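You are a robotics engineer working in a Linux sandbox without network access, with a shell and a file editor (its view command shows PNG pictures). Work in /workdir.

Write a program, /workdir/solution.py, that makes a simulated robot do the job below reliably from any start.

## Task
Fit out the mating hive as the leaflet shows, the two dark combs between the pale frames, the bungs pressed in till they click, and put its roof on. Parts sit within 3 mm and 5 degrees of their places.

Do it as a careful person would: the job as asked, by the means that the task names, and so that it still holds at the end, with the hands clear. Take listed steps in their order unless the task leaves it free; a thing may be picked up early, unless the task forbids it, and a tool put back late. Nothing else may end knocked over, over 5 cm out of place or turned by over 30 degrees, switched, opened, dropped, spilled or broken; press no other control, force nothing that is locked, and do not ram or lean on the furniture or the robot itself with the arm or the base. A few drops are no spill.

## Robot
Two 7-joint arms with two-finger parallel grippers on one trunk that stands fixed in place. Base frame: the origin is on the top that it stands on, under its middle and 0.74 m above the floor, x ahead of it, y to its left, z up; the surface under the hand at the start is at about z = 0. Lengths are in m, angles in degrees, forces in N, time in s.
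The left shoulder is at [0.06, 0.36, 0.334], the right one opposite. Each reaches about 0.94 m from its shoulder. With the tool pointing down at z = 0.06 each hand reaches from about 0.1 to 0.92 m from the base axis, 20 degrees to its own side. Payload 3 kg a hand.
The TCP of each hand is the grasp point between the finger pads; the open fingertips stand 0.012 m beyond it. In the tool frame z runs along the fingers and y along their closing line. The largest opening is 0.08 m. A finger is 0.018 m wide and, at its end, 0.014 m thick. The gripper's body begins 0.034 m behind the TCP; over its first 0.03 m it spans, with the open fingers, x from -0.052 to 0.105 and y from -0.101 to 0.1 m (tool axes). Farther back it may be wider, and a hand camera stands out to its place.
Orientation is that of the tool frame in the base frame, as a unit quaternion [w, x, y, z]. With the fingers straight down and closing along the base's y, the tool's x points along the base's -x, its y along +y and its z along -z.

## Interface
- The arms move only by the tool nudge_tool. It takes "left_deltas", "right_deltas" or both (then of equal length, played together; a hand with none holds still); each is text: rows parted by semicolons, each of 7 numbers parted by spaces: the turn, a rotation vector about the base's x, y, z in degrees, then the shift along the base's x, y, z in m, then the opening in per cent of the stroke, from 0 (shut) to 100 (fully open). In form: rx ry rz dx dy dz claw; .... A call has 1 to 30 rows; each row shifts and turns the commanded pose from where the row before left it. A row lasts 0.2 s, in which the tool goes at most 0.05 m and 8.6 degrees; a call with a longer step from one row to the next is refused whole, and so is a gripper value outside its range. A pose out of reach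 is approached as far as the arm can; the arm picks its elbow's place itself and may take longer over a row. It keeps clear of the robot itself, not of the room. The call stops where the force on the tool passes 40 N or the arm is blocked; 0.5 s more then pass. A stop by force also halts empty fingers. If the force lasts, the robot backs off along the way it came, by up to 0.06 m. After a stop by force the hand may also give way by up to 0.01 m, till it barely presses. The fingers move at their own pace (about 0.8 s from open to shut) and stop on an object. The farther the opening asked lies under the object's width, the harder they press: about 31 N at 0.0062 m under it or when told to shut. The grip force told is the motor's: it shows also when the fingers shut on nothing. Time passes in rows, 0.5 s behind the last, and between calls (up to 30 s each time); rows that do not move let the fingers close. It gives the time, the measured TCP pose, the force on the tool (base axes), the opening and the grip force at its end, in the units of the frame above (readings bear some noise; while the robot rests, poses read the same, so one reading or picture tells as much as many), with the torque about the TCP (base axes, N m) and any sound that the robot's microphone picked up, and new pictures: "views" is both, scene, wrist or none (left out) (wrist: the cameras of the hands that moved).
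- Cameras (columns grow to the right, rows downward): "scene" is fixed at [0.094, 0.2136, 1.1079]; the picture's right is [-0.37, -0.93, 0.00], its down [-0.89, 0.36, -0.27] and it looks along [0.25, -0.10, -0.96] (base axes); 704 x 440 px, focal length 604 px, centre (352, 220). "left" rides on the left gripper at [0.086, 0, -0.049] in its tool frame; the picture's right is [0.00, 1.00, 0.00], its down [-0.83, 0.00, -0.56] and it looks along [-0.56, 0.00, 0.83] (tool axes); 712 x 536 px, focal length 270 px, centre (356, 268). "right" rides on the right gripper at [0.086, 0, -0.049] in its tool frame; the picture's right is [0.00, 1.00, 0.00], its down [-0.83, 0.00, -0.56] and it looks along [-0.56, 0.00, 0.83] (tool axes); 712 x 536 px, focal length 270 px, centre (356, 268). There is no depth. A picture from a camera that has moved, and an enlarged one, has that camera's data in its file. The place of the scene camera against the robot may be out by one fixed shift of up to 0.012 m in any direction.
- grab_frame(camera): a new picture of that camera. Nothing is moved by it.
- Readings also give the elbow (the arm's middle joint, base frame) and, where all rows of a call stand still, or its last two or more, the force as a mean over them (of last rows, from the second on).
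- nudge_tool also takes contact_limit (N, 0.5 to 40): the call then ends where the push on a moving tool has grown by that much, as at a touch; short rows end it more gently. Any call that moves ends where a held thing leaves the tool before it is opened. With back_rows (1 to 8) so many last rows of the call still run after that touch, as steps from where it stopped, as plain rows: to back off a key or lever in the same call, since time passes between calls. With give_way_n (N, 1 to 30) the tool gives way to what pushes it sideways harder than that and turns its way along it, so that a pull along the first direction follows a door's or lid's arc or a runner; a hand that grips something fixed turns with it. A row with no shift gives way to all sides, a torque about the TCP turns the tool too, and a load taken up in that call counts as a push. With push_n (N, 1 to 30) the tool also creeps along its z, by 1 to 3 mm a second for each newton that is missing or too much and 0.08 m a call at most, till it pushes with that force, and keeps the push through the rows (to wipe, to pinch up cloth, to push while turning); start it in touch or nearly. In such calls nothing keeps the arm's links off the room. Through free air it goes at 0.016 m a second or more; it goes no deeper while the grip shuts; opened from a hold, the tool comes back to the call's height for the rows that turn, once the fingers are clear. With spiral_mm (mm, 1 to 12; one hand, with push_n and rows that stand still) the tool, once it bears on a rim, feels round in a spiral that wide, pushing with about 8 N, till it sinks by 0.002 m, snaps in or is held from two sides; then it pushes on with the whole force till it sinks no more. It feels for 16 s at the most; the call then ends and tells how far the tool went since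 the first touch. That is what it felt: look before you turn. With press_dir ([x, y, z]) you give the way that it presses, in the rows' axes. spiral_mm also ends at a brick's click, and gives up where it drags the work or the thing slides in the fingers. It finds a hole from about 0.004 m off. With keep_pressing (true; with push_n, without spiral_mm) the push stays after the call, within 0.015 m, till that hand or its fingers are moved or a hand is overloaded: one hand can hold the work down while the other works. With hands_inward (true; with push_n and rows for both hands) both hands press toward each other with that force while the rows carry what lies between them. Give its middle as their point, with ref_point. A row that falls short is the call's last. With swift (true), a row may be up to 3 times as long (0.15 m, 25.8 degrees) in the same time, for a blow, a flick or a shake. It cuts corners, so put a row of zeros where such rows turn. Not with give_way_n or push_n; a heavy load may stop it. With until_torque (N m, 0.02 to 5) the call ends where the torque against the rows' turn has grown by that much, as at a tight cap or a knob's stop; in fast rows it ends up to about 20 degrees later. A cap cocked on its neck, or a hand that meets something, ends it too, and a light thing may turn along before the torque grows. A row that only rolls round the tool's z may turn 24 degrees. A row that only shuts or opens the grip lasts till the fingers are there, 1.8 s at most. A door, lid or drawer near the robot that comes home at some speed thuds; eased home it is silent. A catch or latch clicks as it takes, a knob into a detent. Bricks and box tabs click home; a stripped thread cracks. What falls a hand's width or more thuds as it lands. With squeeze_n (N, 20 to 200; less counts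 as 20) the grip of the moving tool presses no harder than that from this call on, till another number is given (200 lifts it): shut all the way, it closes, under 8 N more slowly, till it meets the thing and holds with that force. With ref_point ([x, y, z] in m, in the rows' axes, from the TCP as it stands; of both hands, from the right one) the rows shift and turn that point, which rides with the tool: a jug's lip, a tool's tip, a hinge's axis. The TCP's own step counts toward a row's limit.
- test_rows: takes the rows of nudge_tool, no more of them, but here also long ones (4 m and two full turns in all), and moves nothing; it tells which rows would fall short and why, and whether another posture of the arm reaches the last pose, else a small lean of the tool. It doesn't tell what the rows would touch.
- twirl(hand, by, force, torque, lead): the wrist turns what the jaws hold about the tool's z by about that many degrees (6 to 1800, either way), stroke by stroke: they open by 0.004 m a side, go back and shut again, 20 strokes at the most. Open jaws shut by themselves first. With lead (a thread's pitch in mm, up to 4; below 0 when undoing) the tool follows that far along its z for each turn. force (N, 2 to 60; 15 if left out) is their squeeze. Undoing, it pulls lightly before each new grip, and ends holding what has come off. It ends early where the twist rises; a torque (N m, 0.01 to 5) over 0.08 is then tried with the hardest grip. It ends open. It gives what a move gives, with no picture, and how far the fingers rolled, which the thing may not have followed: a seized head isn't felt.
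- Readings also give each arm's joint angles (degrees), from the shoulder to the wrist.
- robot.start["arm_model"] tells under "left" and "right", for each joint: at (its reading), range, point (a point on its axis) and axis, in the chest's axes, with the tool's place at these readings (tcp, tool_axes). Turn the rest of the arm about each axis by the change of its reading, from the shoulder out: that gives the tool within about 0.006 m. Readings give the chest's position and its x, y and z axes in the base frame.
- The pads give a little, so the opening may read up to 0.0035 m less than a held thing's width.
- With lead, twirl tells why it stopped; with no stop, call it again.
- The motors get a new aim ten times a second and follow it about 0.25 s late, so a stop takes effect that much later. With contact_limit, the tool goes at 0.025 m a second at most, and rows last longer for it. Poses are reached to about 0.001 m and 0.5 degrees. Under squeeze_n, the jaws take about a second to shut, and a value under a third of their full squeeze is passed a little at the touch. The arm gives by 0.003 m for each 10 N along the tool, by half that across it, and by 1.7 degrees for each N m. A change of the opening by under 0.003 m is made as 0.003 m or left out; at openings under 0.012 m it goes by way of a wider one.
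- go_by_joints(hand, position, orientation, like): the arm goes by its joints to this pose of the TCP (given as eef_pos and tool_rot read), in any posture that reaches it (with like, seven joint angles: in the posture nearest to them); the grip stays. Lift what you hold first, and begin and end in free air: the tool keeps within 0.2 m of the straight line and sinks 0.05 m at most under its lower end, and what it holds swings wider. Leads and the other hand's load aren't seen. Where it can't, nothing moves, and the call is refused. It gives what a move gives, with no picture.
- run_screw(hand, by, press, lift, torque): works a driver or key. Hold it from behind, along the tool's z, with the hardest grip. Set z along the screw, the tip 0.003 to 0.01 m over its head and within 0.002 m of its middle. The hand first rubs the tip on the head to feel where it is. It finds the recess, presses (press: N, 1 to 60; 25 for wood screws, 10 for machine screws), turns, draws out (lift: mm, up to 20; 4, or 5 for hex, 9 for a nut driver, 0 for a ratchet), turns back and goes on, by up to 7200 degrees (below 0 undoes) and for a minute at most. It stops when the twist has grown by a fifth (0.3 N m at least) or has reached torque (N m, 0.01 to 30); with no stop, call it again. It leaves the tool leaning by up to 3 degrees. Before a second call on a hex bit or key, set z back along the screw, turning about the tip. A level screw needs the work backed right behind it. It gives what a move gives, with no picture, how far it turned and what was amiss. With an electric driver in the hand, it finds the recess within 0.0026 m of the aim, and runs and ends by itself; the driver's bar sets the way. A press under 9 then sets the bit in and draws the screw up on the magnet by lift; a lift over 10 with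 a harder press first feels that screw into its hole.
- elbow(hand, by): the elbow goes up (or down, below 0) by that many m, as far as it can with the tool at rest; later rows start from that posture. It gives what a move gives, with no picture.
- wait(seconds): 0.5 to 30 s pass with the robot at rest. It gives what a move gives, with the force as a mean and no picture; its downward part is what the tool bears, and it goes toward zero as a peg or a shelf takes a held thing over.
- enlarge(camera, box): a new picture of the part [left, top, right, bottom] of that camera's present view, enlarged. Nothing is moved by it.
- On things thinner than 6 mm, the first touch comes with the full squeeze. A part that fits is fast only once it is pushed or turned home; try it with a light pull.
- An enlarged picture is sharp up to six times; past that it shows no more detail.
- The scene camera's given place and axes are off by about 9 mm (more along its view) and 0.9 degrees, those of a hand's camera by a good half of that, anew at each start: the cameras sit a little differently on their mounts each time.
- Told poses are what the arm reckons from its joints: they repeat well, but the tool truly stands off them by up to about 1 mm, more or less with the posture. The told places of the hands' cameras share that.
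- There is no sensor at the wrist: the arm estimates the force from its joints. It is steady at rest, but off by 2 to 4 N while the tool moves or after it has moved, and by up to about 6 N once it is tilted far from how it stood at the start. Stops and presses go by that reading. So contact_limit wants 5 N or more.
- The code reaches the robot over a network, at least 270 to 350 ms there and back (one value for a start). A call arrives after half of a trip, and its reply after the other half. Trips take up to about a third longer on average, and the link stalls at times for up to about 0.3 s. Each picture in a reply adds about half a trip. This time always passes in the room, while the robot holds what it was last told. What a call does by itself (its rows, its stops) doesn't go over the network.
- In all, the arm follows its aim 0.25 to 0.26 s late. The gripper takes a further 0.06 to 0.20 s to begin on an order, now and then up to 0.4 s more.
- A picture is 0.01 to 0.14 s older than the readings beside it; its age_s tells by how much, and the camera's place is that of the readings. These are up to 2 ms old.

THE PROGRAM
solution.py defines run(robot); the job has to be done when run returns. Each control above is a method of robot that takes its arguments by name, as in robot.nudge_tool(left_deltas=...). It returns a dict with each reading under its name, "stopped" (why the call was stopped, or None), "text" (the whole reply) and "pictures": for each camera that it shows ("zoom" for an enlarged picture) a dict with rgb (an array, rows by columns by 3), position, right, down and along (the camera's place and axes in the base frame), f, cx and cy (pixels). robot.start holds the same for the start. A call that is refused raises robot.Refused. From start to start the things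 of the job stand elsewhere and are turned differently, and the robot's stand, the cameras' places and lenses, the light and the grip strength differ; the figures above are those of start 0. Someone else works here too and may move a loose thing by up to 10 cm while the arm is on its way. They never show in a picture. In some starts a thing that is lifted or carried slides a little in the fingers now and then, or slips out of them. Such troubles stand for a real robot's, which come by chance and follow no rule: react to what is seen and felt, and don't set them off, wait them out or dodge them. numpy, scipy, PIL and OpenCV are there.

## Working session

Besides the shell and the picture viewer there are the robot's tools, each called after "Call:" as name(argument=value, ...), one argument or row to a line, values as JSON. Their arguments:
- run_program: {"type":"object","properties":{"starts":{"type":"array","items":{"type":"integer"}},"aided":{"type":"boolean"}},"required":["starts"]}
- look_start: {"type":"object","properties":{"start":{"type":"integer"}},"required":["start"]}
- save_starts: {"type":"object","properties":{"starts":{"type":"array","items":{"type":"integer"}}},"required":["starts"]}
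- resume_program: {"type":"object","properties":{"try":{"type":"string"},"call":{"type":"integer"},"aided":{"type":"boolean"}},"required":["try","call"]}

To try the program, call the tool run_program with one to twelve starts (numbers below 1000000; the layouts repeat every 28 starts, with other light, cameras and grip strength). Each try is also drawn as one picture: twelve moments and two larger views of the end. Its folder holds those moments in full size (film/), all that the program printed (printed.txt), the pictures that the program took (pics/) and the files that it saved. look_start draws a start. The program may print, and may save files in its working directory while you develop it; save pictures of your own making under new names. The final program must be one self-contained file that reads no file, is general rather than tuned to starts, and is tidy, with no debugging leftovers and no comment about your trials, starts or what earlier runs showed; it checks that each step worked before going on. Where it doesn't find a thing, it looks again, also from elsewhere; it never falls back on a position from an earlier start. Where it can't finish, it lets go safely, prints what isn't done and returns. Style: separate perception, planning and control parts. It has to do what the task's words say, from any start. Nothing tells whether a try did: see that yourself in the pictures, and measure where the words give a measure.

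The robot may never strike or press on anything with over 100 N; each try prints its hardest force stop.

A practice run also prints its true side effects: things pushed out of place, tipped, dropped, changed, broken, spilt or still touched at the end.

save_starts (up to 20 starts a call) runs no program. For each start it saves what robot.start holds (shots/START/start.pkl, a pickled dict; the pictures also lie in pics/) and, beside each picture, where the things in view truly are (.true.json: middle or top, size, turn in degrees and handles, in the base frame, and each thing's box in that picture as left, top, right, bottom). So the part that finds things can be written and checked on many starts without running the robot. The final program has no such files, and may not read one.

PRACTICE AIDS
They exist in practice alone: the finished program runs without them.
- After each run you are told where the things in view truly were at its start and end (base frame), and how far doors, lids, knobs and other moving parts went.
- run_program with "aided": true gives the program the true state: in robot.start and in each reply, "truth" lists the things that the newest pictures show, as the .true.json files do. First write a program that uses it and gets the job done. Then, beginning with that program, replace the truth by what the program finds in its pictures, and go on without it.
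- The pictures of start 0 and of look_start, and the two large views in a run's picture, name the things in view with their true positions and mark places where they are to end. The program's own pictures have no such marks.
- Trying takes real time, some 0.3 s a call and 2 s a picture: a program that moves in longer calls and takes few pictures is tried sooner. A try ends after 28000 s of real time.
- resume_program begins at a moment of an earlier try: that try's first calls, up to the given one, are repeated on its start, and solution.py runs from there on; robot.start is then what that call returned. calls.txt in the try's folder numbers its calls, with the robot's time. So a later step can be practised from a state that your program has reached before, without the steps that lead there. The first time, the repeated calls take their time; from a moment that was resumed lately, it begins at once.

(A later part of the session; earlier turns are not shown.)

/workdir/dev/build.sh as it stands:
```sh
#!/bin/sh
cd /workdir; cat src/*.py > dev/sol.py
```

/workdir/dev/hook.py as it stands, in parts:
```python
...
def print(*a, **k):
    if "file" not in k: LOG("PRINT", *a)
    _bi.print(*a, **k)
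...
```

```bash
cd /workdir; cat src/d_detect.py
```

```text
class Search:
    """Looks for one shape in some views, by its colours first and then by its edges."""

    def __init__(self, shape, views, screens):
        self.shape, self.views, self.screens = shape, views, screens
        self.ranges = [view.cast(screens)[0] for view in views]

    def colour_scores(self, poses):
        """For each pose, how well the shape's colours are there and its main colour is not all round it."""
        rest, (around, one, two) = self.shape.resting(poses[0]), self.shape.surround
        kinds = np.r_[rest.materials, [""] * len(around)]
        materials = np.where(kinds == "", self.shape.material, kinds)
        rotations, places = poses[:, :3, :3], poses[:, None, :3, 3]
        world = np.vstack([rest.points, around]) @ rotations.transpose(0, 2, 1) + places
        sums, counts = np.zeros((2,) + world.shape[:2])
        for view, ranges in zip(self.views, self.ranges):
            eyes, pixels = (view.eye - places) @ rotations, view.project(world)
            facing = (unit(eyes - rest.points) * rest.normals).sum(2) > 0.15
            outline = (((eyes - around) * one).sum(2) > 0) != (((eyes - around) * two).sum(2) > 0)
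            likeness, lead = view.suits(pixels.transpose(1, 0, 2), materials).T, view.lead(world, pixels, ranges)
            explained = lead < np.where(kinds == "", 1.0, 0.02)
            weights = np.hstack([facing, outline]) * (lead > 0) * (1 - likeness * explained)
            sums += weights * np.abs(likeness - (kinds == ""))
            counts += weights
        means = {kind: (sums[:, kinds == kind].sum(1) + 1.5) / (counts[:, kinds == kind].sum(1) + 4.0)
                 for kind in set(kinds)}
        return means.pop("") * np.mean(list(means.values()), axis=0)

    def _seeds(self, rest, low, high, step):
        """Poses on a grid, wherever there is room and the views show the colour of the shape's middle."""
        mark = apply(rest.pose, rest.mark)
        spots = np.dstack(np.meshgrid(*(np.arange(a, b, step) for a, b in zip(low, high)), mark[2]))
        votes, voters = np.zeros((2,) + spots.shape[:2])
        for view, ranges in zip(self.views, self.ranges):
            pixels = view.project(spots)
            seen = view.lead(spots, pixels, ranges) > 0.02
            votes += seen * cv2.dilate(sample(view.likeness(rest.mark_material), pixels) * seen, np.ones((3, 3))) / 255
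            voters += seen
        spots = spots[votes > 0.5 * np.maximum(voters, 1)]
        spots = spots[~self.screens.hide(np.array([0, 0, 100.0]), spots * [1, 1, 0] + [0, 0, 0.03])]
        turns = [turn("z", yaw) @ shift(*-mark) @ rest.pose for yaw in range(0, 360 // self.shape.symmetry, 15)]
        poses = np.tile(turns, (len(spots), 1, 1))
        poses[:, :3, 3] += np.repeat(spots, len(turns), axis=0)
        return poses

    def _climb(self, pose, step):
        """The pose near a seed whose colours suit best, and its score."""
        random, middle = np.random.default_rng(0), apply(pose, self.shape.middle)
        for width in (1.0, 0.6, 0.3):
            twists = width * random.standard_normal((50, 3)) * (step, step, np.radians(7))
            twists[0] = 0
            moves = np.tile(np.eye(4), (len(twists), 1, 1))
            moves[:, :3, :3], moves[:, :2, 3] = about("z", twists[:, 2]), twists[:, :2]
            poses = shift(*middle) @ moves @ shift(*-middle) @ pose
            scores = self.colour_scores(poses)
            pose = poses[scores.argmax()]
        return pose, scores.max()

    def _peaks(self, poses, scores, count):
        """The best of some poses that lie well apart from each other and not inside another thing."""
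        ends = np.array(self.shape.extent) @ poses[:, :3, :3].transpose(0, 2, 1) + poses[:, None, :3, 3]
        radius = max(0.02, 0.15 * np.linalg.norm(np.ptp(self.shape.extent, axis=0)))
        left, peaks = np.array(scores), []
        while len(peaks) < count and left.max() > max(0.2, 0.6 * scores[peaks].max(initial=0)):
            index = left.argmax()
            free = self.shape.bulk.at(poses[index]).clearance(self.screens) > -15 * MM
            left[np.linalg.norm(ends - ends[index], axis=2).max(1) < (radius if free else radius / 2)] = 0
            peaks += [index] * int(free)
        return peaks

    def settle(self, pose, sigma):
        """Fit the edges from a pose and rate the result by edges and colours."""
        fit = fit_edges(self.shape, pose, self.views, self.screens, upright_frame(self.shape, pose), sigma)
        if self.screens.distance(apply(fit.pose, [self.shape.middle]))[0] > 0:
            fit.colour = self.colour_scores(fit.pose[None])[0]
        return fit

    def best(self, low, high, sigma):
        """The best fit of the shape, lying as it can, with its middle in a rectangle of the table."""
        step = np.clip(np.median(np.ptp(self.shape.extent, axis=0)) / 12, 7 * MM, 20 * MM)
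        leads, best = [], Fit(np.eye(4))
        for seeds in filter(len, (self._seeds(rest, low, high, step) for rest in self.shape.rests)):
            scores = np.concatenate([self.colour_scores(seeds[i:i + 1000]) for i in range(0, len(seeds), 1000)])
            leads += [self._climb(seeds[index], step) for index in self._peaks(seeds, scores, 8)]
        for index in self._peaks(*columns(leads), 6) if leads else ():
            pose, score = leads[index]
            for wider in (1, 2.5) if score > 0.7 * best.colour * best.sure else ():
                fit = self.settle(pose, np.array(sigma) * [wider, wider, 1, 1, 1, wider])
                best = max(best, fit, key=Fit.rank)
                if fit.support > 0.8 or best.support > 0.8:
                    break
        return best


class FreeSearch:
    """Looks for a shape that may lie in any way, where its colours show and the known things don't explain them."""

    FLIPS = Rotation.create_group("O").as_matrix()

    def __init__(self, thing, views, scene):
        self.shape, self.views, self.screens = thing.shape, views, scene.screens([thing])
        self.random, self.solids = np.random.default_rng(0), scene.solids([thing])
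        self.size = np.linalg.norm(np.ptp(self.shape.extent, axis=0))
        self.edges = KDTree(np.vstack([apply(other.pose, other.shape.edges[0]) for other in scene.known([thing])]))
        materials, self.kinds = np.unique(self.shape.skin.materials, return_inverse=True)
        (boxes, paints), self.ranges, self.gains = scene.paint([thing]), [], []
        for view in views:
            ranges, met = view.cast(Boxes.join([boxes, scene.leaflet.boxes]) if scene.leaflet.pose is not None else boxes)
            likeness = {name: cv2.blur(view.likeness(name), (3, 3))[::3, ::3] / 255 for name in {*materials, *paints}}
            explained = np.where((met < 0) | (met >= len(paints)), 1.0, 0.3)
            for name in set(paints):
                painted = np.isin(met, np.nonzero(np.array(paints) == name)).astype(np.uint8)
                explained = np.maximum(explained, cv2.dilate(painted, np.ones((3, 3))) * likeness[name])
            self.ranges.append(ranges)
            self.gains.append(np.dstack([likeness[name] - explained for name in materials]))

    def _tally(self, poses):
        """For each pose, the share of the views that it fills, and how much better than before it explains that."""
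        skin, rotations, places = self.shape.skin, poses[:, :3, :3], poses[:, None, :3, 3]
        world = skin.points @ rotations.transpose(0, 2, 1) + places
        filled, gained = 1e-9, -0.3 * len(self.views) * np.clip(-world[..., 2] / 0.01, 0, 1).sum(1)
        for view, ranges, gains in zip(self.views, self.ranges, self.gains):
            eyes, pixels = ((view.eye - places) @ rotations)[:, 0] - self.shape.middle, view.project(world)
            weights = np.maximum(unit(eyes) @ skin.normals.T, 0) * skin.exposed(unit(eyes))
            weights *= (view.lead(world, pixels, ranges) > -3 * MM) * 0.12 / np.maximum((eyes ** 2).sum(1), 0.08)[:, None]
            filled, gained = filled + weights.sum(1), gained + (weights * gains[(*view.cells(pixels), self.kinds)]).sum(1)
        return filled, gained

    def scores(self, poses):
        return self._tally(poses)[1]

    def _placed(self, rotations, points, pivots):
        """The poses that put pivots of the shape at points."""
        poses = np.tile(np.eye(4), (len(rotations), 1, 1))
        poses[:, :3, :3], poses[:, :3, 3] = rotations, points - (rotations @ pivots[..., None])[..., 0]
        return poses

    def _seeds(self, low, high, count=5000):
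        """Poses of any turn through the points at which most views show something new in the shape's colours."""
        spots = np.stack(np.meshgrid(*(np.arange(a, b, 0.009) for a, b in zip((*low, 0.005), (*high, 0.2)))), axis=-1)
        spots, votes, voters = spots.reshape(-1, 3), 0.0, 1.0
        for view, ranges, gains in zip(self.views, self.ranges, self.gains):
            pixels = view.project(spots)
            seen = view.lead(spots, pixels, ranges) > 0
            votes, voters = votes + seen * gains.max(2)[view.cells(pixels)], voters + seen
        spots = spots[np.argsort(-votes / voters)[:int(10 + 0.3 * (self.size / 0.009) ** 2)]]
        pivots = (self.random.choice(self.shape.skin.points, count) + self.shape.middle) / 2
        rotations = Rotation.from_quat(self.random.standard_normal((count, 4))).as_matrix()
        return self._placed(rotations, self.random.choice(spots, count), pivots)

    def _best_of(self, poses, count):
        scores = np.concatenate([self.scores(poses[i:i + 1000]) for i in range(0, len(poses), 1000)])
        return poses[np.argsort(-scores)[:count]]

    def _climb(self, poses, widths, brood=24):
        """Each pose moved on by random steps, of so many degrees and as far at its ends, that raise its score."""
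        for width in np.radians(widths):
            steps = width * self.random.standard_normal((2, len(poses), brood, 3)) * (np.arange(brood) > 0)[:, None]
            turns, shifts = (steps * self.random.uniform(0.2, 1, (2, len(poses), brood, 1))).reshape(2, -1, 3)
            parents = np.repeat(poses, brood, axis=0)
            middles = parents[:, :3] @ np.r_[self.shape.middle, 1] + shifts * (0.25 * self.size + 0.005)
            young = self._placed(Rotation.from_rotvec(turns).as_matrix() @ parents[:, :3, :3], middles, self.shape.middle)
            poses = young[self.scores(young).reshape(-1, brood).argmax(1) + brood * np.arange(len(poses))]
        return poses

    def settle(self, pose, sigma):
        fit = fit_edges(self.shape, pose, self.views, self.screens, upright_frame(self.shape, pose), sigma)
        filled, gained = self._tally(fit.pose[None])
        fit.colour = gained[0] / filled[0]
        return fit

    def _laid(self, pose):
        """A pose tipped onto each of the shape's six sides, on the table."""
        tips = [Rotation.align_vectors(Z, up)[0].as_matrix() for up in np.vstack([pose[:3, :3].T, -pose[:3, :3].T])]
        poses = self._placed(tips @ pose[:3, :3], apply(pose, self.shape.middle), self.shape.middle)
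        return [raised(laid, -self.shape.screens.at(laid).corners()[:, 2].min()) for laid in poses]

    def _stands_alone(self, pose):
        """Whether the shape neither reaches into a known thing nor borrows most of its edges from one."""
        borrowed = self.edges.query(apply(pose, self.shape.edges[0]))[0] < 4.5 * MM
        return borrowed.mean() < 0.5 and self.solids.distance(apply(pose, self.shape.skin.points)).min() > -5 * MM

    def best(self, low, high, seats, sigma):
        """The best fit of the shape over a rectangle of the table or in one of its seats, or None."""
        poses = self._climb(self._best_of(self._seeds(low, high), 50), (30, 25, 20, 15))
        poses = self._climb(self._best_of(poses, 12), (20, 15, 10, 7, 5))
        flipped = [self._placed(pose[:3, :3] @ self.FLIPS, apply(pose, self.shape.middle), self.shape.middle)
                   for pose in self._best_of(poses, 2)]
        poses = self._climb(self._best_of(np.vstack([poses, *flipped]), 24), (15, 10, 7, 5, 4, 3, 2))
        poses = self._best_of(poses, 12)
        scores = self.scores(poses)
        fits = [self.settle(pose, sigma) for pose in poses[scores >= min(0.6 * scores[0], scores[0])]]
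        for variants in (self._laid, self.shape.half_turns):
            fits += [self.settle(pose, sigma) for pose in variants(max(fits, key=lambda fit: fit.detail).pose)]
        fits = [fit for fit in fits if fit.support > 0.68 and fit.colour > 0.12 and self._stands_alone(fit.pose)]
        fits += [fit for fit in (self.settle(seat, sigma) for seat in seats) if fit.support > 0.8]
        return max((fit for fit in fits if fit.count >= 40), key=lambda fit: fit.detail, default=None)


def right_way_round(shape, fit, settle):
    """A fit, or that of the shape turned by a half turn if this explains clearly more of the picture."""
    rivals = [rival for rival in map(settle, shape.half_turns(fit.pose)) if rival.support > 0.75]
    return max([fit, *rivals], key=lambda option: option.merit * (1.06 if option is fit else 1))


class Watch:
    """Keeps the scene in step with what the pictures show."""

    # How far a pose may be off, in mm along and degrees about x, y and z.
    LYING = (3, 3, 1, 0.3, 0.3, 2)
    STANDING = (3, 3, 3, 1.5, 1.5, 2)
    STEADY = (1.5, 1.5, 1, 0.15, 0.15, 0.3)
    NUDGED = ((6, 6, 1, 0.15, 0.15, 3), (12, 12, 1, 0.15, 0.15, 4))
    HELD = ((2, 0.5, 2, 0.6, 3, 0.6), (8, 0.7, 8, 1, 12, 1), (14, 1.5, 14, 3, 16, 3))
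    LOOSE = ((4, 4, 4, 3, 3, 3), (8, 8, 8, 8, 8, 8))

    def __init__(self, scene):
        self.scene = scene

    def _search(self, thing, views):
        riders = self.scene.fitted if thing is self.scene.hive else []
        return Search(thing.shape, views, self.scene.screens([thing, *riders]))

    def first_sight_of_hive(self, views):
        """Find the hive before the cameras are aligned, when each view has to stand alone."""
        fits = [self._search(self.scene.hive, [view]).best((0.15, -0.6), (0.7, 0.6), (6, 6, 3, 0.5, 0.5, 3))
                for view in views]
        best = max(fits, key=lambda fit: fit.quality)
        if best.clear and best.quality > 0.2:
            self.scene.hive.pose, self.scene.centre = best.pose, best.pose[:3, 3] * [1, 1, 0]

    def find(self, thing, views, near=None):
        """Search for a thing all over the table, or near a point. Its pose is None if it isn't seen."""
        scene = self.scene
        low, high = scene.work_area() if near is None else (near[:2] - 0.22, near[:2] + 0.22)
        fit = self._search(thing, views).best(low, high, self.LYING)
        pose = fit.pose if fit.sure else None
        if thing.lost_at is not None and thing in scene.parts and len(views) > 1:
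            seats = [scene.hive.pose @ twin.seat for twin in scene.twins(thing)]
            fallen = FreeSearch(thing, views, scene).best(low, high, seats, self.LOOSE[0])
            if fallen and (pose is None or fit.detail < 0.85 * fallen.detail):
                pose = fallen.pose
        scene.set_pose(thing, pose)

    def _settle(self, search, thing):
        lying = thing.shape.is_at_rest(thing.pose) and thing.pose[2, 3] < 5 * MM
        return search.settle(thing.pose, self.LYING if lying else self.STANDING)

    def follow(self, thing, view):
        """Measure a thing anew, searching round its place if it may have left. Returns whether it is seen."""
        search, middle = self._search(thing, [view]), thing.middle[:2]
        fit = self._settle(search, thing)
        if not thing.shape.is_at_rest(thing.pose):
            fit = right_way_round(thing.shape, fit, lambda pose: search.settle(pose, self.STANDING))
        seen = fit.sharp or fit.sure or fit.support > 0.7 and fit.count >= 60 or fit.clear and fit.colour > 0.75
        if not fit.sharp:
            rival = search.best(middle - 0.14, middle + 0.14, self.LYING)
            if rival.sure and (not seen or rival.support > fit.support + 0.1):
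                fit, seen = rival, True
        self.scene.set_pose(thing, thing.shape.turned_like(fit.pose, thing.pose) if seen else None)
        return seen

    def notice_changes(self, views, skip=()):
        """Search anew for the things that are in plain view but not at their places. Returns those."""
        gone = []
        for thing in self.scene.known([*skip, *self.scene.fitted]):
            found_again = thing.lost_at is not None and np.linalg.norm(thing.middle - thing.lost_at) < 5 * MM
            fit = self._settle(self._search(thing, views), thing)
            if fit.count > 0.15 * len(thing.shape.edges[0]) and max(fit.support, fit.colour) < 0.45 and not found_again:
                gone.append(thing)
        for thing in gone:
            thing.lose()
        for thing in gone:
            if thing is not self.scene.leaflet:  # too little of it shows from near by
                self.find(thing, views, thing.lost_at)
        return gone

    def steady_pose(self, thing, view, screens):
        """The pose of a thing that should stand still as this view shows it, or as known if it is hidden; or None."""
        screens, frame = Boxes.join([screens, self.scene.screens([thing])]), upright_frame(thing.shape, thing.pose)
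        fit = fit_edges(thing.shape, thing.pose, [view], screens, frame, self.STEADY)
        if fit.count < 20:
            return thing.pose
        for sigma in self.NUDGED:
            if fit.support < 0.75:
                nudged = fit_edges(thing.shape, thing.pose, [view], screens, frame, sigma)
                fit = nudged if nudged.sharp and nudged.count >= 60 else fit
        if thing is self.scene.hive and fit.sharp and fit.count >= 100 and not close(fit.pose, thing.pose, 3 * MM, 1):
            self.scene.set_pose(thing, fit.pose)
        return fit.pose if fit.clear else None

    def free_pose(self, shape, guesses, view, frame, sigmas, skip=()):
        """The pose of a thing in a hand or in the hive, tried from some guesses with growing freedom, or None."""
        best, screens = Fit(guesses[0]), self.scene.screens(skip)
        for sigma in sigmas:
            fit = max((fit_edges(shape, guess, [view], screens, frame, sigma) for guess in guesses),
                      key=lambda fit: fit.support)
            best = fit if fit.support > best.support + 0.08 and (fit.merit > best.merit or not best.clear) else best
            if best.support > 0.8:
                break
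        return best.pose if best.clear else None

    def offered_pose(self, thing, guess, view):
        """The pose of a thing that the other hand holds out, or None. One that fell may be the other way round."""
        def settle(pose, sigma=self.LOOSE[0]):
            return fit_edges(thing.shape, pose, [view], self.scene.screens(), upright_frame(thing.shape, pose), sigma)

        fit = settle(guess, (2, 2, 2, 1, 1, 1))
        fit = fit if fit.support > 0.8 else max(fit, settle(guess), key=lambda f: f.support)
        fit = fit if thing.lost_at is None else right_way_round(thing.shape, fit, settle)
        return fit.pose if fit.clear else None
```

```bash
cd /workdir; sed -i '/isinstance(p, Tipping)/d' dev/hook.py; cat src/c_vision.py src/e_arm.py
```

```text
# =====================================================================================
# Perception
# =====================================================================================

# Mean and spread of each material's colour: log red / green, log blue / green and log
# brightness, all taken against the table's colour. Shiny materials have a second tone where they mirror the room.
COLOURS = {
    "table": ((0.0, 0.0, -0.15), (0.03, 0.035, 0.4)),
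    "yellow": ((0.42, -0.85, -0.25), (0.06, 0.2, 0.35)),
    "liner": ((0.38, -0.25, -0.3), (0.07, 0.17, 0.4)),
    "pale": ((0.26, -0.05, 0.1), (0.04, 0.07, 0.45)),
    "pine": ((0.33, -0.06, 0.15), (0.03, 0.04, 0.25)),
    "cork": ((0.39, -0.19, -0.2), (0.045, 0.055, 0.35)),
    "brown": ((0.45, -0.22, -0.8), (0.08, 0.15, 0.45)),
    "comb": ((0.6, -0.85, -0.6), (0.06, 0.25, 0.4), (0.53, -0.38, -0.4), (0.04, 0.12, 0.2)),
    "wax": ((0.24, -0.36, 0.15), (0.03, 0.12, 0.4), (0.33, -0.55, -0.5), (0.06, 0.2, 0.4)),
    "red": ((0.85, 0.0, -0.3), (0.14, 0.06, 0.45)),
    "blue": ((-0.22, 0.55, -0.4), (0.15, 0.11, 0.45)),
    "white": ((0.145, 0.14, 0.2), (0.028, 0.035, 0.45)),
    "metal": ((0.14, 0.17, 0.1), (0.03, 0.045, 0.45), (0.24, 0.0, -0.3), (0.045, 0.085, 0.2)),
    "paper": ((0.17, 0.14, 0.35), (0.028, 0.035, 0.3)),
}


def sample(image, pixels):
    """Bilinear values at pixel places of any array shape."""
    flat = pixels.reshape(-1, 2).astype(np.float32)
    rows = np.resize(flat, (len(flat) // 1024 + 1, 1024, 2))
    values = cv2.remap(image, rows, None, cv2.INTER_LINEAR, borderMode=cv2.BORDER_REPLICATE)
    return values.reshape((-1,) + image.shape[2:])[:len(flat)].reshape(pixels.shape[:-1] + image.shape[2:])


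def log_colours(rgb):
    logs = np.log(rgb + 4.0)
    return np.stack([logs[..., 0] - logs[..., 1], logs[..., 2] - logs[..., 1], np.log(rgb.mean(-1) + 4.0)], axis=-1)


def camera_pose(picture):
    pose = shift(*picture["position"])
    axes = np.stack([picture["right"], picture["down"], picture["along"]], axis=1)
    pose[:3, :3] = Rotation.from_matrix(axes).as_matrix()
    return pose


class Camera:
    """What is learnt about one hand's camera: its offset on the mount and its colour cast."""

    def __init__(self):
        self.offset = np.zeros(6)
        self.table_colour = None


class View:
    """One picture with its camera's place."""

    def __init__(self, picture, camera, screens):
        self.camera, self.screens = camera, screens
        self.image = cv2.GaussianBlur(picture["rgb"].astype(np.float32), (0, 0), 0.7)
        self.size = np.array(self.image.shape[1::-1])
        self.focal = picture["f"]
        self.centre = np.array([picture["cx"], picture["cy"]]) - 0.5
        self.told = camera_pose(picture)
        colours = log_colours(self.image)
        self.colours = (colours - self._table_colour(colours[::4, ::4].reshape(-1, 3))).astype(np.float16)
        self.maps = {}

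    def _table_colour(self, colours):
        if self.camera.table_colour is None:
            red, blue = colours[:, 0], colours[:, 1]
            greenness = -(red + blue) * (np.abs(red - blue) < 0.35) * (red < 0.05)
            self.camera.table_colour = np.median(colours[greenness >= np.percentile(greenness, 80)], axis=0)
        table = colours[np.linalg.norm((colours - self.camera.table_colour)[:, :2], axis=1) < 0.06]
        if len(table) > 0.08 * len(colours):
            self.camera.table_colour = np.median(table, axis=0)
        return self.camera.table_colour

    @property
    def pose(self):
        return self.told @ from_twist(self.camera.offset)

    @property
    def eye(self):
        return self.pose[:3, 3]

    def project(self, points, pose=None):
        local = apply(inverse(self.pose if pose is None else pose), points)
        return local[..., :2] / np.maximum(local[..., 2:], 1e-3) * self.focal + self.centre

    def within(self, pixels, margin=3):
        return ((pixels > margin) & (pixels < self.size - 1 - margin)).all(-1)

    def cast(self, screens):
        """Maps, of every third pixel, of the range to the screens or the robot and of the box that is met."""
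        grid = np.stack(np.meshgrid(*(np.arange(0, size, 3) for size in self.size)), axis=-1)
        rays = unit(np.dstack([(grid - self.centre) / self.focal, np.ones(grid.shape[:2])]) @ self.pose[:3, :3].T)
        maps = Boxes.join([screens, self.screens]).cast(self.eye, rays.reshape(-1, 3))
        return [values.reshape(grid.shape[:2]) for values in maps]

    def cells(self, pixels):
        """The indices of pixels in such maps."""
        index = np.rint(np.clip(pixels, 0, self.size - 3) / 3).astype(int)
        return index[..., 1], index[..., 0]

    def lead(self, points, pixels, ranges):
        """How far points lie before what a map of ranges shows; below 0 they are hidden."""
        lead = ranges[self.cells(pixels)] - np.linalg.norm(points - self.eye, axis=-1)
        return np.where(self.within(pixels), lead, -1.0)

    def likeness(self, material):
        """A map from 0 to 255 of how well each pixel suits a material."""
        if material not in self.maps:
            tones = np.array(COLOURS[material], np.float32).reshape(-1, 2, 3)
            squares = np.min([(((self.colours - mean) / deviation) ** 2).sum(-1) for mean, deviation in tones], axis=0)
            self.maps[material] = np.rint(255 / (1 + (squares / 7) ** 3)).astype(np.uint8)
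        return self.maps[material]

    def suits(self, pixels, materials):
        """The likeness, from 0 to 1, at pixels; the first axis runs along the materials."""
        result = np.zeros(pixels.shape[:-1], np.float32)
        for material in set(materials):
            result[materials == material] = sample(self.likeness(material), pixels[materials == material])
        return result / 255


@dataclass
class Traces:
    """A model's visible edge points in one view, and the picture's edge strength across each."""
    view: View
    points: np.ndarray
    pixels: np.ndarray
    normals: np.ndarray
    slopes: np.ndarray
    strength: np.ndarray
    gradient: np.ndarray
    reach: int

    STEP = 0.5

    def peaks(self, expected, window):
        """For each point the offset of the best edge near the expected offset, and its strength."""
        offsets = np.arange(-self.reach, self.reach + 1) * self.STEP
        g = self.gradient
        summit = np.zeros(g.shape, bool)
        summit[:, 1:-1] = (g[:, 1:-1] > g[:, :-2]) & (g[:, 1:-1] >= g[:, 2:])
        merit = summit * self.strength * np.exp(-0.5 * ((offsets - expected[:, None]) / window) ** 2)
        rows, best = np.arange(len(g)), np.clip(merit.argmax(1), 1, g.shape[1] - 2)
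        before, here, after = g[rows, best - 1], g[rows, best], g[rows, best + 1]
        refined = np.clip(0.5 * (before - after) / np.minimum(before - 2 * here + after, -1e-6), -1, 1)
        return offsets[best] + refined * self.STEP, (summit * self.strength)[rows, best]


def trace(view, shape, pose, screens, reach):
    """Read the picture across the shape's visible edges, reach m to either side."""
    points, tangents, one, two, materials, creases = shape.edges
    rotation, eye = pose[:3, :3], view.eye
    world, one, two = apply(pose, points), one @ rotation.T, two @ rotation.T
    sight = unit(eye - world)
    facing = np.stack([(one * sight).sum(1), (two * sight).sum(1)], axis=1)
    outline = (facing > 0).sum(1) == 1
    keep = np.where(creases, facing.max(1) > 0.03, outline) & view.within(view.project(world))
    keep &= np.abs((tangents @ rotation.T * sight).sum(1)) < 0.985
    blockers = Boxes.join([shape.screens.at(pose), view.screens, screens])
    keep[keep] = ~blockers.hide(eye, (world + (one + two) * 0.3 * MM + sight * 1.5 * MM)[keep])
    if keep.sum() < 6:
        return None
    world, outward = world[keep], (one + two)[keep]
    pixels = view.project(world)
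    along = unit(view.project(world + tangents[keep] @ rotation.T * 1e-4) - pixels)
    normals = along[:, ::-1] * [-1, 1]
    flat = np.abs((one * two).sum(1))[keep] > 0.999
    outward = np.where(flat[:, None], unit(two - one)[keep], outward)
    normals *= np.sign(((view.project(world + outward * 1e-4) - pixels) * normals).sum(1, keepdims=True) + 1e-12)
    slopes = np.stack([((view.project(world + 1e-4 * d) - pixels) * normals).sum(1) / 1e-4 for d in np.eye(3)], axis=1)
    count = int(np.clip(reach * np.median(np.linalg.norm(slopes, axis=1)), 4, 70) / Traces.STEP)
    across = pixels[:, None] + np.arange(-count - 2, count + 3)[:, None] * Traces.STEP * normals[:, None]
    profile = np.mean([sample(view.image, across + side * along[:, None]) for side in (-2.0, 0.0, 2.0)], axis=0)
    gradient = np.linalg.norm(profile[:, 4:] - profile[:, :-4], axis=2)
    inside = view.suits(across[:, 2:-2] - 2.0 * normals[:, None], materials[keep])
    strength = gradient ** 2 / (gradient ** 2 + 14.0 ** 2) * (0.5 + 0.5 * inside) * view.within(across[:, 2:-2], 1)
    return Traces(view, points[keep], pixels, normals, slopes, strength, gradient, count)


@dataclass
class Fit:
    pose: np.ndarray
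    support: float = 0.0
    count: int = 0
    matches: list = field(default_factory=list)
    detail: float = 0.0  # the patches of picture in which an edge is explained, less twice those in which one is missed
    colour: float = 0.0

    @property
    def quality(self):
        return self.support * self.colour * self.count / (self.count + 8)

    @property
    def clear(self):
        return self.count >= 20 and self.support > 0.55

    @property
    def sure(self):
        return self.support > 0.65 and self.quality > 0.33

    @property
    def sharp(self):
        """Whether the edges alone settle it, whatever colour a shiny face mirrors."""
        return self.support > 0.8 and self.count >= 30

    @property
    def evidence(self):
        """Of rival poses for one shape, the one that explains more edges is the better."""
        return (self.support - 0.5) * self.count

    @property
    def merit(self):
        """The same with less weight on missed edges, for poses from which different edges can be seen."""
        return (self.support - 1 / 3) * self.count

    def rank(self):
        return self.sure, self.evidence * self.colour


def search_twist(traces, jacobians, sigma):
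    """The twist within about two sigma that lays the model's edges on the strongest picture edges."""
    random = np.random.default_rng(0)
    best, width = np.zeros(6), 1.0
    for _ in range(5):
        trials = best + width * sigma * random.standard_normal((500, 6))
        trials[0] = best
        scores = -0.01 * ((trials / sigma) ** 2).sum(1) * sum(len(j) for j in jacobians) / 6
        for t, jacobian in zip(traces, jacobians):
            blur = max(0.5, 0.15 * width * np.median(np.linalg.norm(jacobian * sigma, axis=1)) / t.STEP)
            strength = cv2.GaussianBlur(t.strength, (2 * int(3 * blur) + 1, 1), blur)
            index = np.clip(np.rint(trials @ jacobian.T / t.STEP).astype(int) + t.reach, 0, 2 * t.reach)
            scores += strength[np.arange(len(strength)), index].sum(1)
        best, width = trials[scores.argmax()], width * 0.5
    return best


def fit_edges(shape, pose, views, screens, frame, sigma, search=True):
    """Refine a pose. It may shift along and turn about the axes of frame by sigma (mm and degrees)."""
    sigma = np.maximum(np.r_[np.array(sigma[:3]) * MM, np.radians(sigma[3:])], 1e-6)
    radius = np.linalg.norm(apply(pose, shape.boxes.corners()) - frame[:3, 3], axis=1).max()
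    reach = 2.5 * (sigma[:3].max() + 0.6 * radius * sigma[3:].max())
    total, result = np.zeros(6), Fit(pose)
    for stage in range(0 if search else 1, 3):
        moved = frame @ from_twist(total) @ inverse(frame) @ pose
        traces = [t for t in (trace(v, shape, moved, screens, 3 * MM if stage else reach) for v in views) if t]
        if not traces:
            return Fit(moved)
        levers = [apply(moved, t.points) - apply(frame, total[:3]) for t in traces]
        jacobians = [np.hstack([t.slopes @ frame[:3, :3], np.cross(lever, t.slopes) @ frame[:3, :3]])
                     for t, lever in zip(traces, levers)]
        twist = np.zeros(6) if stage else search_twist(traces, jacobians, sigma)
        jacobian = np.vstack(jacobians)
        for window in (2.5, 1.5, 1.0):
            peaks = [t.peaks(j @ twist, window) for t, j in zip(traces, jacobians)]
            offsets, strength = (np.concatenate(column) for column in zip(*peaks))
            for _ in range(3):
                weight = strength / (1 + ((offsets - jacobian @ twist) / (0.6 * window)) ** 2) ** 2 / 2.0
                information = jacobian.T @ (jacobian * weight[:, None]) + np.diag(sigma ** -2.0)
                twist = np.linalg.solve(information, jacobian.T @ (weight * offsets) - total / sigma ** 2)
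        total = total + twist
        found = (np.abs(offsets - jacobian @ twist) < 1.3) * np.minimum(strength / 0.35, 1)
        matches = [(t.view, t.points, t.pixels + offset[:, None] * t.normals, t.normals, power)
                   for t, (offset, power) in zip(traces, peaks)]
        patches = np.vstack([np.c_[np.rint(match[2] / 5), np.full(len(match[2]), i)] for i, match in enumerate(matches)])
        detail = len(np.unique(patches[found > 0.5], axis=0)) - 2 * len(np.unique(patches[found <= 0.5], axis=0))
        result = Fit(frame @ from_twist(total) @ inverse(frame) @ pose, found.mean(), len(found), matches, detail)
    return result


def upright_frame(shape, pose):
    return shift(*apply(pose, shape.middle))


def adjust(fits, hive_pose):
    """The camera's offset and the hive's pose on the table that explain the edges matched in several views."""
    scales = np.r_[[5 * MM] * 3, [0.01] * 3, 0.05, 0.05, 0.7 * MM, 0.1, np.tile([0.5 * MM] * 3 + [0.0015] * 3, len(fits))]

    def unpack(values):
        values = values * scales
        pose = shift(*hive_pose[:2, 3]) @ from_twist(np.r_[values[6:9], 0, 0, values[9]])
        return values[:6], pose @ turn("z", heading(hive_pose[:, 0])), values[10:].reshape(-1, 6)

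    def residuals(values):
        offset, pose, arm_errors = unpack(values)
        rows = [values]
        for fit, arm_error in zip(fits, arm_errors):
            for view, points, pixels, normals, strength in fit.matches:
                inliers = np.abs(((view.project(apply(fit.pose, points)) - pixels) * normals).sum(1)) < 1.0
                seen = view.project(apply(pose, points), view.told @ from_twist(arm_error) @ from_twist(offset))
                rows.append(((seen - pixels) * normals).sum(1) * inliers * np.sqrt(strength))
        return np.concatenate(rows)

    return unpack(least_squares(residuals, np.zeros(len(scales)), method="lm").x)[:2]


def calibrate(camera, views, hive_pose):
    """Find a camera's offset on its mount, and the hive's pose, from several views of the hive."""
    hive_pose = shift(*hive_pose[:2, 3]) @ turn("z", heading(hive_pose[:, 0]))
    for heights, sigma in (((-9, 0, 9), (7, 7, 4, 0.6, 0.6, 1)), ((-4, 0, 4), (4, 4, 3, 0.4, 0.4, 0.6)),
                           ((0,), (1.5, 1.5, 1.5, 0.3, 0.3, 0.3))):
        firsts = [raised(hive_pose, height * MM) for height in heights]
        fits = [max((fit_edges(HIVE, pose, [view], Boxes.of([]), upright_frame(HIVE, pose), sigma) for pose in firsts),
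                    key=lambda fit: fit.support) for view in views]
        least = max(0.45, sorted(fit.support for fit in fits)[-3:][0] - 0.12)
        fits = [fit for fit in fits if fit.support > least]
        if len(fits) < 3:
            raise Trouble("the hive's edges are not clear enough to align the camera")
        camera.offset, hive_pose = adjust(fits, hive_pose)
    return hive_pose


# =====================================================================================
# Planning
# =====================================================================================

class Arm:
    """The kinematics of one arm. Joint angles are given as the robot reads them."""

    UPPER = np.array([0.0825, 0, 0.316])
    FORE = np.array([-0.0825, 0, 0.384])
    WRIST = np.array([-0.088, 0, 0.207])
    RADII = np.array([0.1, 0.083, 0.062, 0.062, 0.062, 0.062, 0.06, 0.06, 0.062, 0.062, 0.058, 0.058, 0.055,
                      0.06, 0.06, 0.052])
    TRUNK = slice(0, 8)
    LIMB = slice(6, None)
    STRAIN_LIMIT = 7.0
    ROLLS = np.radians(np.arange(-207.0, 118.0, 2.0))

    def __init__(self, model, chest):
        self.shoulder = np.array(model["point"][0]) + chest
        self.limits = np.array(model["range"])
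        mirror = np.sign(model["axis"][0][2])
        self.signs = np.array([mirror, 1, mirror, 1, mirror, 1, mirror])

    def links(self, joints):
        """The orientations of the seven links, for one posture or many."""
        angles = np.radians(np.asarray(joints) * self.signs)
        return list(itertools.accumulate((about(axis, angles[..., i]) for i, axis in enumerate("zyzyzyz")), np.matmul))

    def tool(self, joints):
        links = self.links(joints)
        pose = np.tile(np.eye(4), np.shape(joints)[:-1] + (1, 1))
        pose[..., :3, 3] = self.shoulder + links[2] @ self.UPPER + links[3] @ self.FORE + links[5] @ self.WRIST
        pose[..., :3, :3] = links[6]
        return pose

    def spheres(self, joints):
        """Centres of the spheres (of RADII) that cover the arm from its foot to its wrist."""
        links = self.links(joints)
        elbow = self.shoulder + links[2] @ self.UPPER
        wrist, shoulder = elbow + links[3] @ self.FORE, self.shoulder + 0 * elbow
        side = self.signs[0] * links[4][..., 1]
        return np.stack([shoulder - [0, 0, 0.3], shoulder - [0, 0, 0.2], shoulder - [0, 0, 0.11],
                         shoulder + 0.07 * links[1][..., 1], shoulder - 0.07 * links[1][..., 1],
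                         shoulder + 0.1 * links[1][..., 2], shoulder + 0.19 * links[1][..., 2],
                         shoulder + 0.27 * links[1][..., 2], elbow + 0.055 * links[3][..., 1],
                         elbow - 0.055 * links[3][..., 1], wrist - 0.28 * links[3][..., 2],
                         wrist - 0.19 * links[3][..., 2], wrist - 0.1 * links[3][..., 2] + 0.06 * side, wrist,
                         wrist + 0.075 * side, wrist + links[5] @ [-0.088, 0, -0.03]], axis=-2)

    def follow(self, joints, poses):
        """The postures that track poses with the least joint motion, as the arm does, from several first postures."""
        path = []
        for pose in poses:
            for _ in range(2):
                links = self.links(joints)
                upper, fore, wrist = links[2] @ self.UPPER, links[3] @ self.FORE, links[5] @ self.WRIST
                levers = np.stack([upper + fore + wrist] * 3 + [fore + wrist, wrist, wrist, 0 * wrist], axis=1)
                axes = np.stack([link[..., 1 if i % 2 else 2] for i, link in enumerate(links)], axis=1)
                jacobian = np.concatenate([np.cross(axes, levers), axes], axis=2) * self.signs[:, None]
                twist = Rotation.from_matrix(pose[:3, :3] @ links[6].transpose(0, 2, 1)).as_rotvec()
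                error = np.hstack([pose[:3, 3] - self.shoulder - levers[:, 0], twist])[..., None]
                damped = jacobian.transpose(0, 2, 1) @ jacobian + 1e-5 * np.eye(6)
                joints = joints + np.degrees(jacobian @ np.linalg.solve(damped, error))[..., 0]
            path.append(joints)
        return np.stack(path, axis=1)

    def postures(self, tool):
        """All postures within the joints' ranges that put the tool at a pose."""
        roll = np.tile(self.ROLLS * self.signs[6], 2)
        hand = tool[:3, :3] @ about("z", -roll)
        back = (self.shoulder - tool[:3, 3]) @ hand + self.WRIST
        upper, fore = np.linalg.norm(self.UPPER), np.linalg.norm(self.FORE)
        straight = np.arctan2(self.UPPER[0], self.UPPER[2]) - np.arctan2(self.FORE[0], self.FORE[2])
        with np.errstate(invalid="ignore", divide="ignore"):
            bend = straight + np.arccos(((back ** 2).sum(1) - upper ** 2 - fore ** 2) / (2 * upper * fore))
            seen = -(about("y", -bend) @ self.UPPER + self.FORE)
            twist = np.arcsin(-back[:, 1] / seen[:, 0])
        twist[len(self.ROLLS):] = np.pi - twist[len(self.ROLLS):]
        nod = np.arctan2(seen[:, 0] * np.cos(twist), seen[:, 2]) - np.arctan2(back[:, 0], back[:, 2])
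        top = hand @ about("y", -nod) @ about("z", -twist) @ about("y", -bend)
        lean = np.arccos(np.clip(top[:, 2, 2], -1, 1))
        solutions = [np.stack([np.arctan2(s * top[:, 1, 2], s * top[:, 0, 2]), s * lean,
                               np.arctan2(s * top[:, 2, 1], -s * top[:, 2, 0]), bend, twist, nod, roll], axis=1)
                     for s in (1, -1)]
        joints = np.degrees(np.vstack(solutions)) * self.signs
        middle = self.limits.mean(1)
        joints = middle + wrap(joints - middle)
        return joints[((joints > self.limits[:, 0]) & (joints < self.limits[:, 1])).all(1)]

    def strain(self, joints):
        """How awkward postures are: near a joint's end, the elbow swung or low, the wrist flipped."""
        room = np.minimum(joints - self.limits[:, 0], self.limits[:, 1] - joints)
        room[..., 3] = np.minimum(2.5 * room[..., 3], 1.5 * (joints[..., 3] - 35))
        links = self.links(joints)
        elbow_height = (links[2] @ self.UPPER)[..., 2]
        return (12 * np.exp(-np.maximum(room, -50) / 8).sum(-1) + 2 * links[3][..., 2, 1] ** 2
                + (joints[..., 2] / 100) ** 2 + (joints[..., 4] / 100) ** 2
                + 30 * np.maximum(0.15 - elbow_height, 0) + np.maximum(20 - joints[..., 5], 0) / 10)

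    def easy_postures(self, tool, count=8):
        """The easiest postures for a pose that differ well from each other."""
        joints = self.postures(tool)
        strain = self.strain(joints)
        chosen = []
        for index in np.argsort(strain)[:(strain < self.STRAIN_LIMIT).sum()]:
            if len(chosen) < count and all(np.abs(joints[index] - other).max() > 15 for other in chosen):
                chosen.append(joints[index])
        return np.array(chosen).reshape(-1, 7)
```

```bash
cd /workdir; sh dev/build.sh; awk 'length>120{n++} length>124{m++} END{print n, m, NR}' dev/sol.py; python3 - <<'E'
import re,ast
s=open('/workdir/dev/sol.py').read()
t=ast.parse(s)
names=set()
for n in ast.walk(t):
    if isinstance(n,(ast.FunctionDef,ast.ClassDef)): names.add(n.name)
    if isinstance(n,ast.Name) and isinstance(n.ctx,ast.Store) and n.id.isupper(): names.add(n.id)
    if isinstance(n,ast.alias): names.add(n.name)
print([n for n in names if len(re.findall(r'\b'+re.escape(n)+r'\b',s))<2])
E
cat dev/hook.py | head -120
```

```text
20 1 2705
['numpy']


# ---- development hook
import pickle as _pickle, time as _time
from PIL import Image as _Image
np.set_printoptions(precision=2, suppress=True, linewidth=200)
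_LOG = open("log.txt", "w")
_COUNT = [0]
def LOG(*a):
    print(*a, file=_LOG, flush=True)
def _show(T):
    return f"{(T[:3,3]*1000).round(1)} {Rotation.from_matrix(T[:3,:3]).as_euler('xyz',degrees=True).round(2)}"
def _true_pose(t):
    n,c,yaw=t['name'],np.array(t['centre']),t['yaw']
    if n=='mating hive': return shift(c[0],c[1],0)@turn('z',yaw+90)@shift(.0175,0,0)
    if n=='entrance gate': return shift(*c)@turn('z',yaw+90)@turn('y',-t['tilt'])@shift(0.01,0,-.05)
    if n=='leaflet': return shift(c[0],c[1],0)@turn('z',yaw+90)@shift(-.0965,0,0)@turn('y',33)
    return shift(c[0],c[1],t['foot_top_z'][0])@turn('z',yaw+90)
_NAMES={'mating hive':['hive'],'frame rack':['rack'],'leaflet':['leaflet'],'entrance gate':['gate'],'queen excluder':['excluder'],'syrup feeder':['feeder'],'comb frame':['first comb','second comb'],'foundation frame':['first pale frame','second pale frame'],'crown board':['crown board'],'cork bung':['first bung','second bung'],'hive roof':['roof']}
def _use_truth(sc,tr):
    by={t.name:t for t in sc.things}; used={}
    for t in sorted(tr,key=lambda t:t['centre'][1]):
        k=used.get(t['name'],0); used[t['name']]=k+1
        if k<len(_NAMES[t['name']]): by[_NAMES[t['name']][k]].pose=_true_pose(t)
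_call = Link.call
def _logged(self, control, **k):
    _COUNT[0] += 1
    try:
        r = _call(self, control, **k)
    except Trouble as e:
        LOG(f"#{_COUNT[0]} REFUSED", e); raise
    h = k.get("hand") or k.get("camera") or ("left" if "left_deltas" in k else "right")
    if control in ("grab_frame", "enlarge"):
        LOG(f"#{_COUNT[0]} t={r['t']} {control} {h}")
    else:
        n = k.get(h + "_deltas", "").count(";") + 1
        extra = {a: b for a, b in k.items() if a not in ("hand", "position", "orientation", "like", "views", "left_deltas", "right_deltas")}
        snd = [l for l in r["text"].split("\n") if any(w in l.lower() for w in ("heard", "click", "thud", "reach", "short", "spiral", "left the", "sank", "felt"))]
        if k.get("like") is not None and np.abs(np.array(r[h+'_joint angles']) - k['like']).max() > 4: snd.append(f"LIKE {np.array(k['like']).round()} GOT {np.array(r[h+'_joint angles']).round()}")
        LOG(f"#{_COUNT[0]} t={r['t']} {control[:5]} {h[0]} n={n} {extra or ''} p={np.array(r[h+'_eef_pos'])*1000} F={np.array(r[h+'_force'])} M={np.array(r[h+'_torque'])} w={r[h+'_grip_width']*1000:.1f} {(r['stopped'] or '').replace('the force on the tool changed by as much as was asked','TOUCH').split('; the commanded')[0]} {[l for l in snd if l != r['stopped']] or ''}")
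    return r
Link.call = _logged
_View_init = View.__init__
def _saving(self, picture, camera, screens):
    _View_init(self, picture, camera, screens)
    self.tag = _COUNT[0]
    r = {k: v for k, v in _LINK[0].reply.items() if k not in ("pictures",)}
    picture = {**picture, "rgb": cv2.imencode(".jpg", picture["rgb"], [cv2.IMWRITE_JPEG_QUALITY, 97, cv2.IMWRITE_JPEG_SAMPLING_FACTOR, cv2.IMWRITE_JPEG_SAMPLING_FACTOR_444])[1]}
    _pickle.dump(dict(P=picture, reply=r, offset=camera.offset.copy(), screens=(screens.centres, screens.axes, screens.halves),
                      poses={t.name: t.pose for t in _SCENE[0].things}), open(f"v{_COUNT[0]:03d}.pkl", "wb"))
View.__init__ = _saving
_LINK, _SCENE = [None], [None]
_Link_init, _Scene_init = Link.__init__, Scene.__init__
def _li(self, robot): _Link_init(self, robot); _LINK[0] = self
def _si(self): _Scene_init(self); _SCENE[0] = self
Link.__init__, Scene.__init__ = _li, _si
import functools as _ft, builtins as _bi
def print(*a, **k):
    if "file" not in k: LOG("PRINT", *a)
    _bi.print(*a, **k)
def _rel(A, B):
    d = inverse(A) @ B
    return f"d={(d[:3,3]*1000).round(2)} r={Rotation.from_matrix(d[:3,:3]).as_rotvec(degrees=True).round(2)}"
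_SHAPES = {id(v): k for k, v in list(globals().items()) if isinstance(v, Shape)}
_fit_edges, _QUIET = fit_edges, [0]
def fit_edges(shape, pose, views, screens, frame, sigma, search=True):
    f = _fit_edges(shape, pose, views, screens, frame, sigma, search)
    if not _QUIET[0]:
        LOG(f"    fit {_SHAPES[id(shape)]} s={sigma[0]} sup={f.support:.2f} n={f.count} {_rel(pose, f.pose)} -> {_show(f.pose)}")
        _pickle.dump((_SHAPES[id(shape)], pose, f.pose, frame, sigma, (screens.centres, screens.axes, screens.halves), views[-1].camera.offset), open(f"v{views[-1].tag:03d}.fits", "ab"))
    return f
def _quiet(owner, name, after=None):
    f = getattr(owner, name) if owner else globals()[name]
    def g(*a, **k):
        _QUIET[0] += 1; t0 = _time.process_time()
        try: r = f(*a, **k)
        finally: _QUIET[0] -= 1
        if after: after(r, _time.process_time() - t0, *a)
        return r
    setattr(owner, name, g) if owner else globals().__setitem__(name, g)
_quiet(None, "calibrate", lambda r, t, cam, *a: LOG("  calib", _show(r), cam.offset * 1000))
_quiet(Search, "best", lambda r, t, s, *a: LOG(f"  best {_SHAPES[id(s.shape)]} sup={r.support:.2f} col={r.colour:.2f} n={r.count} {_show(r.pose)} {t:.1f}s"))
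_quiet(FreeSearch, "best", lambda r, t, s, *a: LOG(f"  free {_SHAPES[id(s.shape)]} " + (f"sup={r.support:.2f} col={r.colour:.2f} n={r.count} {_show(r.pose)} mid {apply(r.pose, s.shape.middle)*1000}" if r else "none") + f" {t:.1f}s"))
_quiet(Watch, "notice_changes", lambda r, t, *a: r and LOG("  changes", [x.name for x in r]))
def _plan_log(r, t, *a):
    thing, p = r
    if isinstance(p, Slide): LOG(f"PLAN slide {thing.name} {p.hand.name} cost {p.cost:.1f} {_rel(thing.pose, p.motions[-1] @ thing.pose)} {t:.1f}s")
    else: LOG(f"PLAN {'fit' if p.final else 'relay'} {thing.name} {p.hand.name} cost {p.cost:.1f} tilt {np.degrees(np.arcsin(p.place.contact[2,0])):.0f} {'' if p.pick else 'FROM HAND'} {p.grasp.hold.point} w{p.grasp.hold.width} {'MEET' if p.meeting else ''} {t:.1f}s")
_quiet(Planner, "next_move", _plan_log)
_next_move = Planner.next_move
def _kept_move(self, part):
    sc = self.scene
    _pickle.dump(dict(poses={t.name: t.pose for t in sc.things}, centre=sc.centre, fitted=[t.name for t in sc.fitted], call=_COUNT[0], part=part.name, seats={t.name: t.seat for t in sc.parts},
                      reply={k: v for k, v in _LINK[0].reply.items() if k != 'pictures'}, held=[(h.load.name, h.load.holds.index(h.grasp.hold), h.grasp.tool) if h.load else None for h in self.hands],
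                      hands=[(h.camera.offset, h.camera.table_colour, h.mount, h.aim, h.opening) for h in self.hands]), open(f"state_{_COUNT[0]:04d}.pkl", "wb"))
    if part.pose is not None and not part.shape.is_at_rest(part.pose): LOG(f"LIES {part.name} #{_COUNT[0]} mid {(part.middle*1000).round()} up {part.pose[2,:3].round(2)}")
    return _next_move(self, part)
Planner.next_move = _kept_move
def _announce(name):
    f = getattr(Job, name)
    def g(*a, **k):
        LOG("STEP", name); return f(*a, **k)
    setattr(Job, name, g)
for _n in ("take", "hand_over", "insert", "press_home", "press_with_fingertips", "sits_right", "put_back", "stand_clear", "slide", "set_down", "preview_seat", "look_round", "tip_up"):
    if hasattr(Job, _n): _announce(_n)
_do_step = Job.do_step
def _saved_step(self, part):
    if part in self.scene.fitted: return
    _pickle.dump(dict(poses={t.name: t.pose for t in self.scene.things}, centre=self.scene.centre, fitted=[t.name for t in self.scene.fitted], call=_COUNT[0], reply={k: v for k, v in self.link.reply.items() if k != 'pictures'},
                      hands=[(h.camera.offset, h.camera.table_colour, h.mount, h.aim, h.opening) for h in self.hands]), open(f"state{len(self.scene.fitted):02d}.pkl", "wb"))
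    LOG(f"==== {part.name} (after call {_COUNT[0]})")
    return _do_step(self, part)
Job.do_step = _saved_step
```

```bash
cd /workdir; grep -n "search=\|, False)" src/*.py | head; awk 'length>120{print FILENAME":"FNR": "$0}' src/*.py
```

```text
src/b_things.py:106:                self.edges.append(((radial * radius + Z * z) * MM, Z, one, two, material, False))
src/c_vision.py:240:def fit_edges(shape, pose, views, screens, frame, sigma, search=True):
src/f_planner.py:520:        sets = [thing.boxes for thing in self.scene.known([part])] + [self.scene.obstacles(self.scene.things, False)]
src/c_vision.py:267:         patches = np.vstack([np.c_[np.rint(match[2] / 5), np.full(len(match[2]), i)] for i, match in enumerate(matches)])
src/c_vision.py:279:     scales = np.r_[[5 * MM] * 3, [0.01] * 3, 0.05, 0.05, 0.7 * MM, 0.1, np.tile([0.5 * MM] * 3 + [0.0015] * 3, len(fits))]
src/d_detect.py:108:             ranges, met = view.cast(Boxes.join([boxes, scene.leaflet.boxes]) if scene.leaflet.pose is not None else boxes)
src/d_detect.py:125:             weights *= (view.lead(world, pixels, ranges) > -3 * MM) * 0.12 / np.maximum((eyes ** 2).sum(1), 0.08)[:, None]
src/d_detect.py:126:             filled, gained = filled + weights.sum(1), gained + (weights * gains[(*view.cells(pixels), self.kinds)]).sum(1)
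src/d_detect.py:162:             young = self._placed(Rotation.from_rotvec(turns).as_matrix() @ parents[:, :3, :3], middles, self.shape.middle)
src/f_planner.py:338:         """The stroke that takes a new load away: the way back, or up or aslant where that would brush it along a thing."""
src/f_planner.py:455:             leave = arrive and self.stroke(giver, [give, give @ shift(z=-0.08)], given.opening, obstacles, arrive.path[0])
src/f_planner.py:523:                               and all(part.shape.boxes.along(poses).clearance(boxes) > least for boxes, least in limits))
src/f_planner.py:549:                 rated += [(effort + plan.cost, motion) for plan in self.with_picks(part, plans)[:1] if plan.cost < limit]
src/f_planner.py:573:         rated = [(effort + crowding(motion), motion) for effort, motion in self.free_motions(part, 0.12 if leans else 0.33)]
src/f_planner.py:601:                 slides.append(replace(press, stroke=replace(stroke, way=way), cost=stroke.cost + press.cost, motions=motions))
src/f_planner.py:622:         """A way to set a thing down on a free spot that helps, and from which fitting it costs under a limit; or None."""
src/f_planner.py:640:         """A way to set a held thing down: where it lay, on a free spot, or at the worst as it hangs from the fingers."""
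src/f_planner.py:644:         spots = (pair for lay in [*thing.lays, hanging] for pair in self.free_spots(thing, lay, hand, hanging[:3, 3])[:12])
src/g_control.py:127:         """Feel down by up to a depth, press on a little, and go through poses at that height. Returns whether it did."""
src/g_control.py:175:         own = Boxes.join([finger_boxes(self.width).grown(MM), Boxes.of([(-33, 26, -105, 105, -125, -34)])]).at(self.tool)
src/h_job.py:97:         return sorted(self.hands, key=lambda hand: abs(np.linalg.norm(hand.arm.shoulder - point) - 0.5) + bool(hand.load))
src/h_job.py:294:         """Feel round for the hole if the bung stands on its rim, and push it down, harder each time, until it clicks."""
src/h_job.py:326:         for twin in self.scene.twins(part) if part.pose is not None and (part.clicked or part.shape is not BUNG) else ():
```

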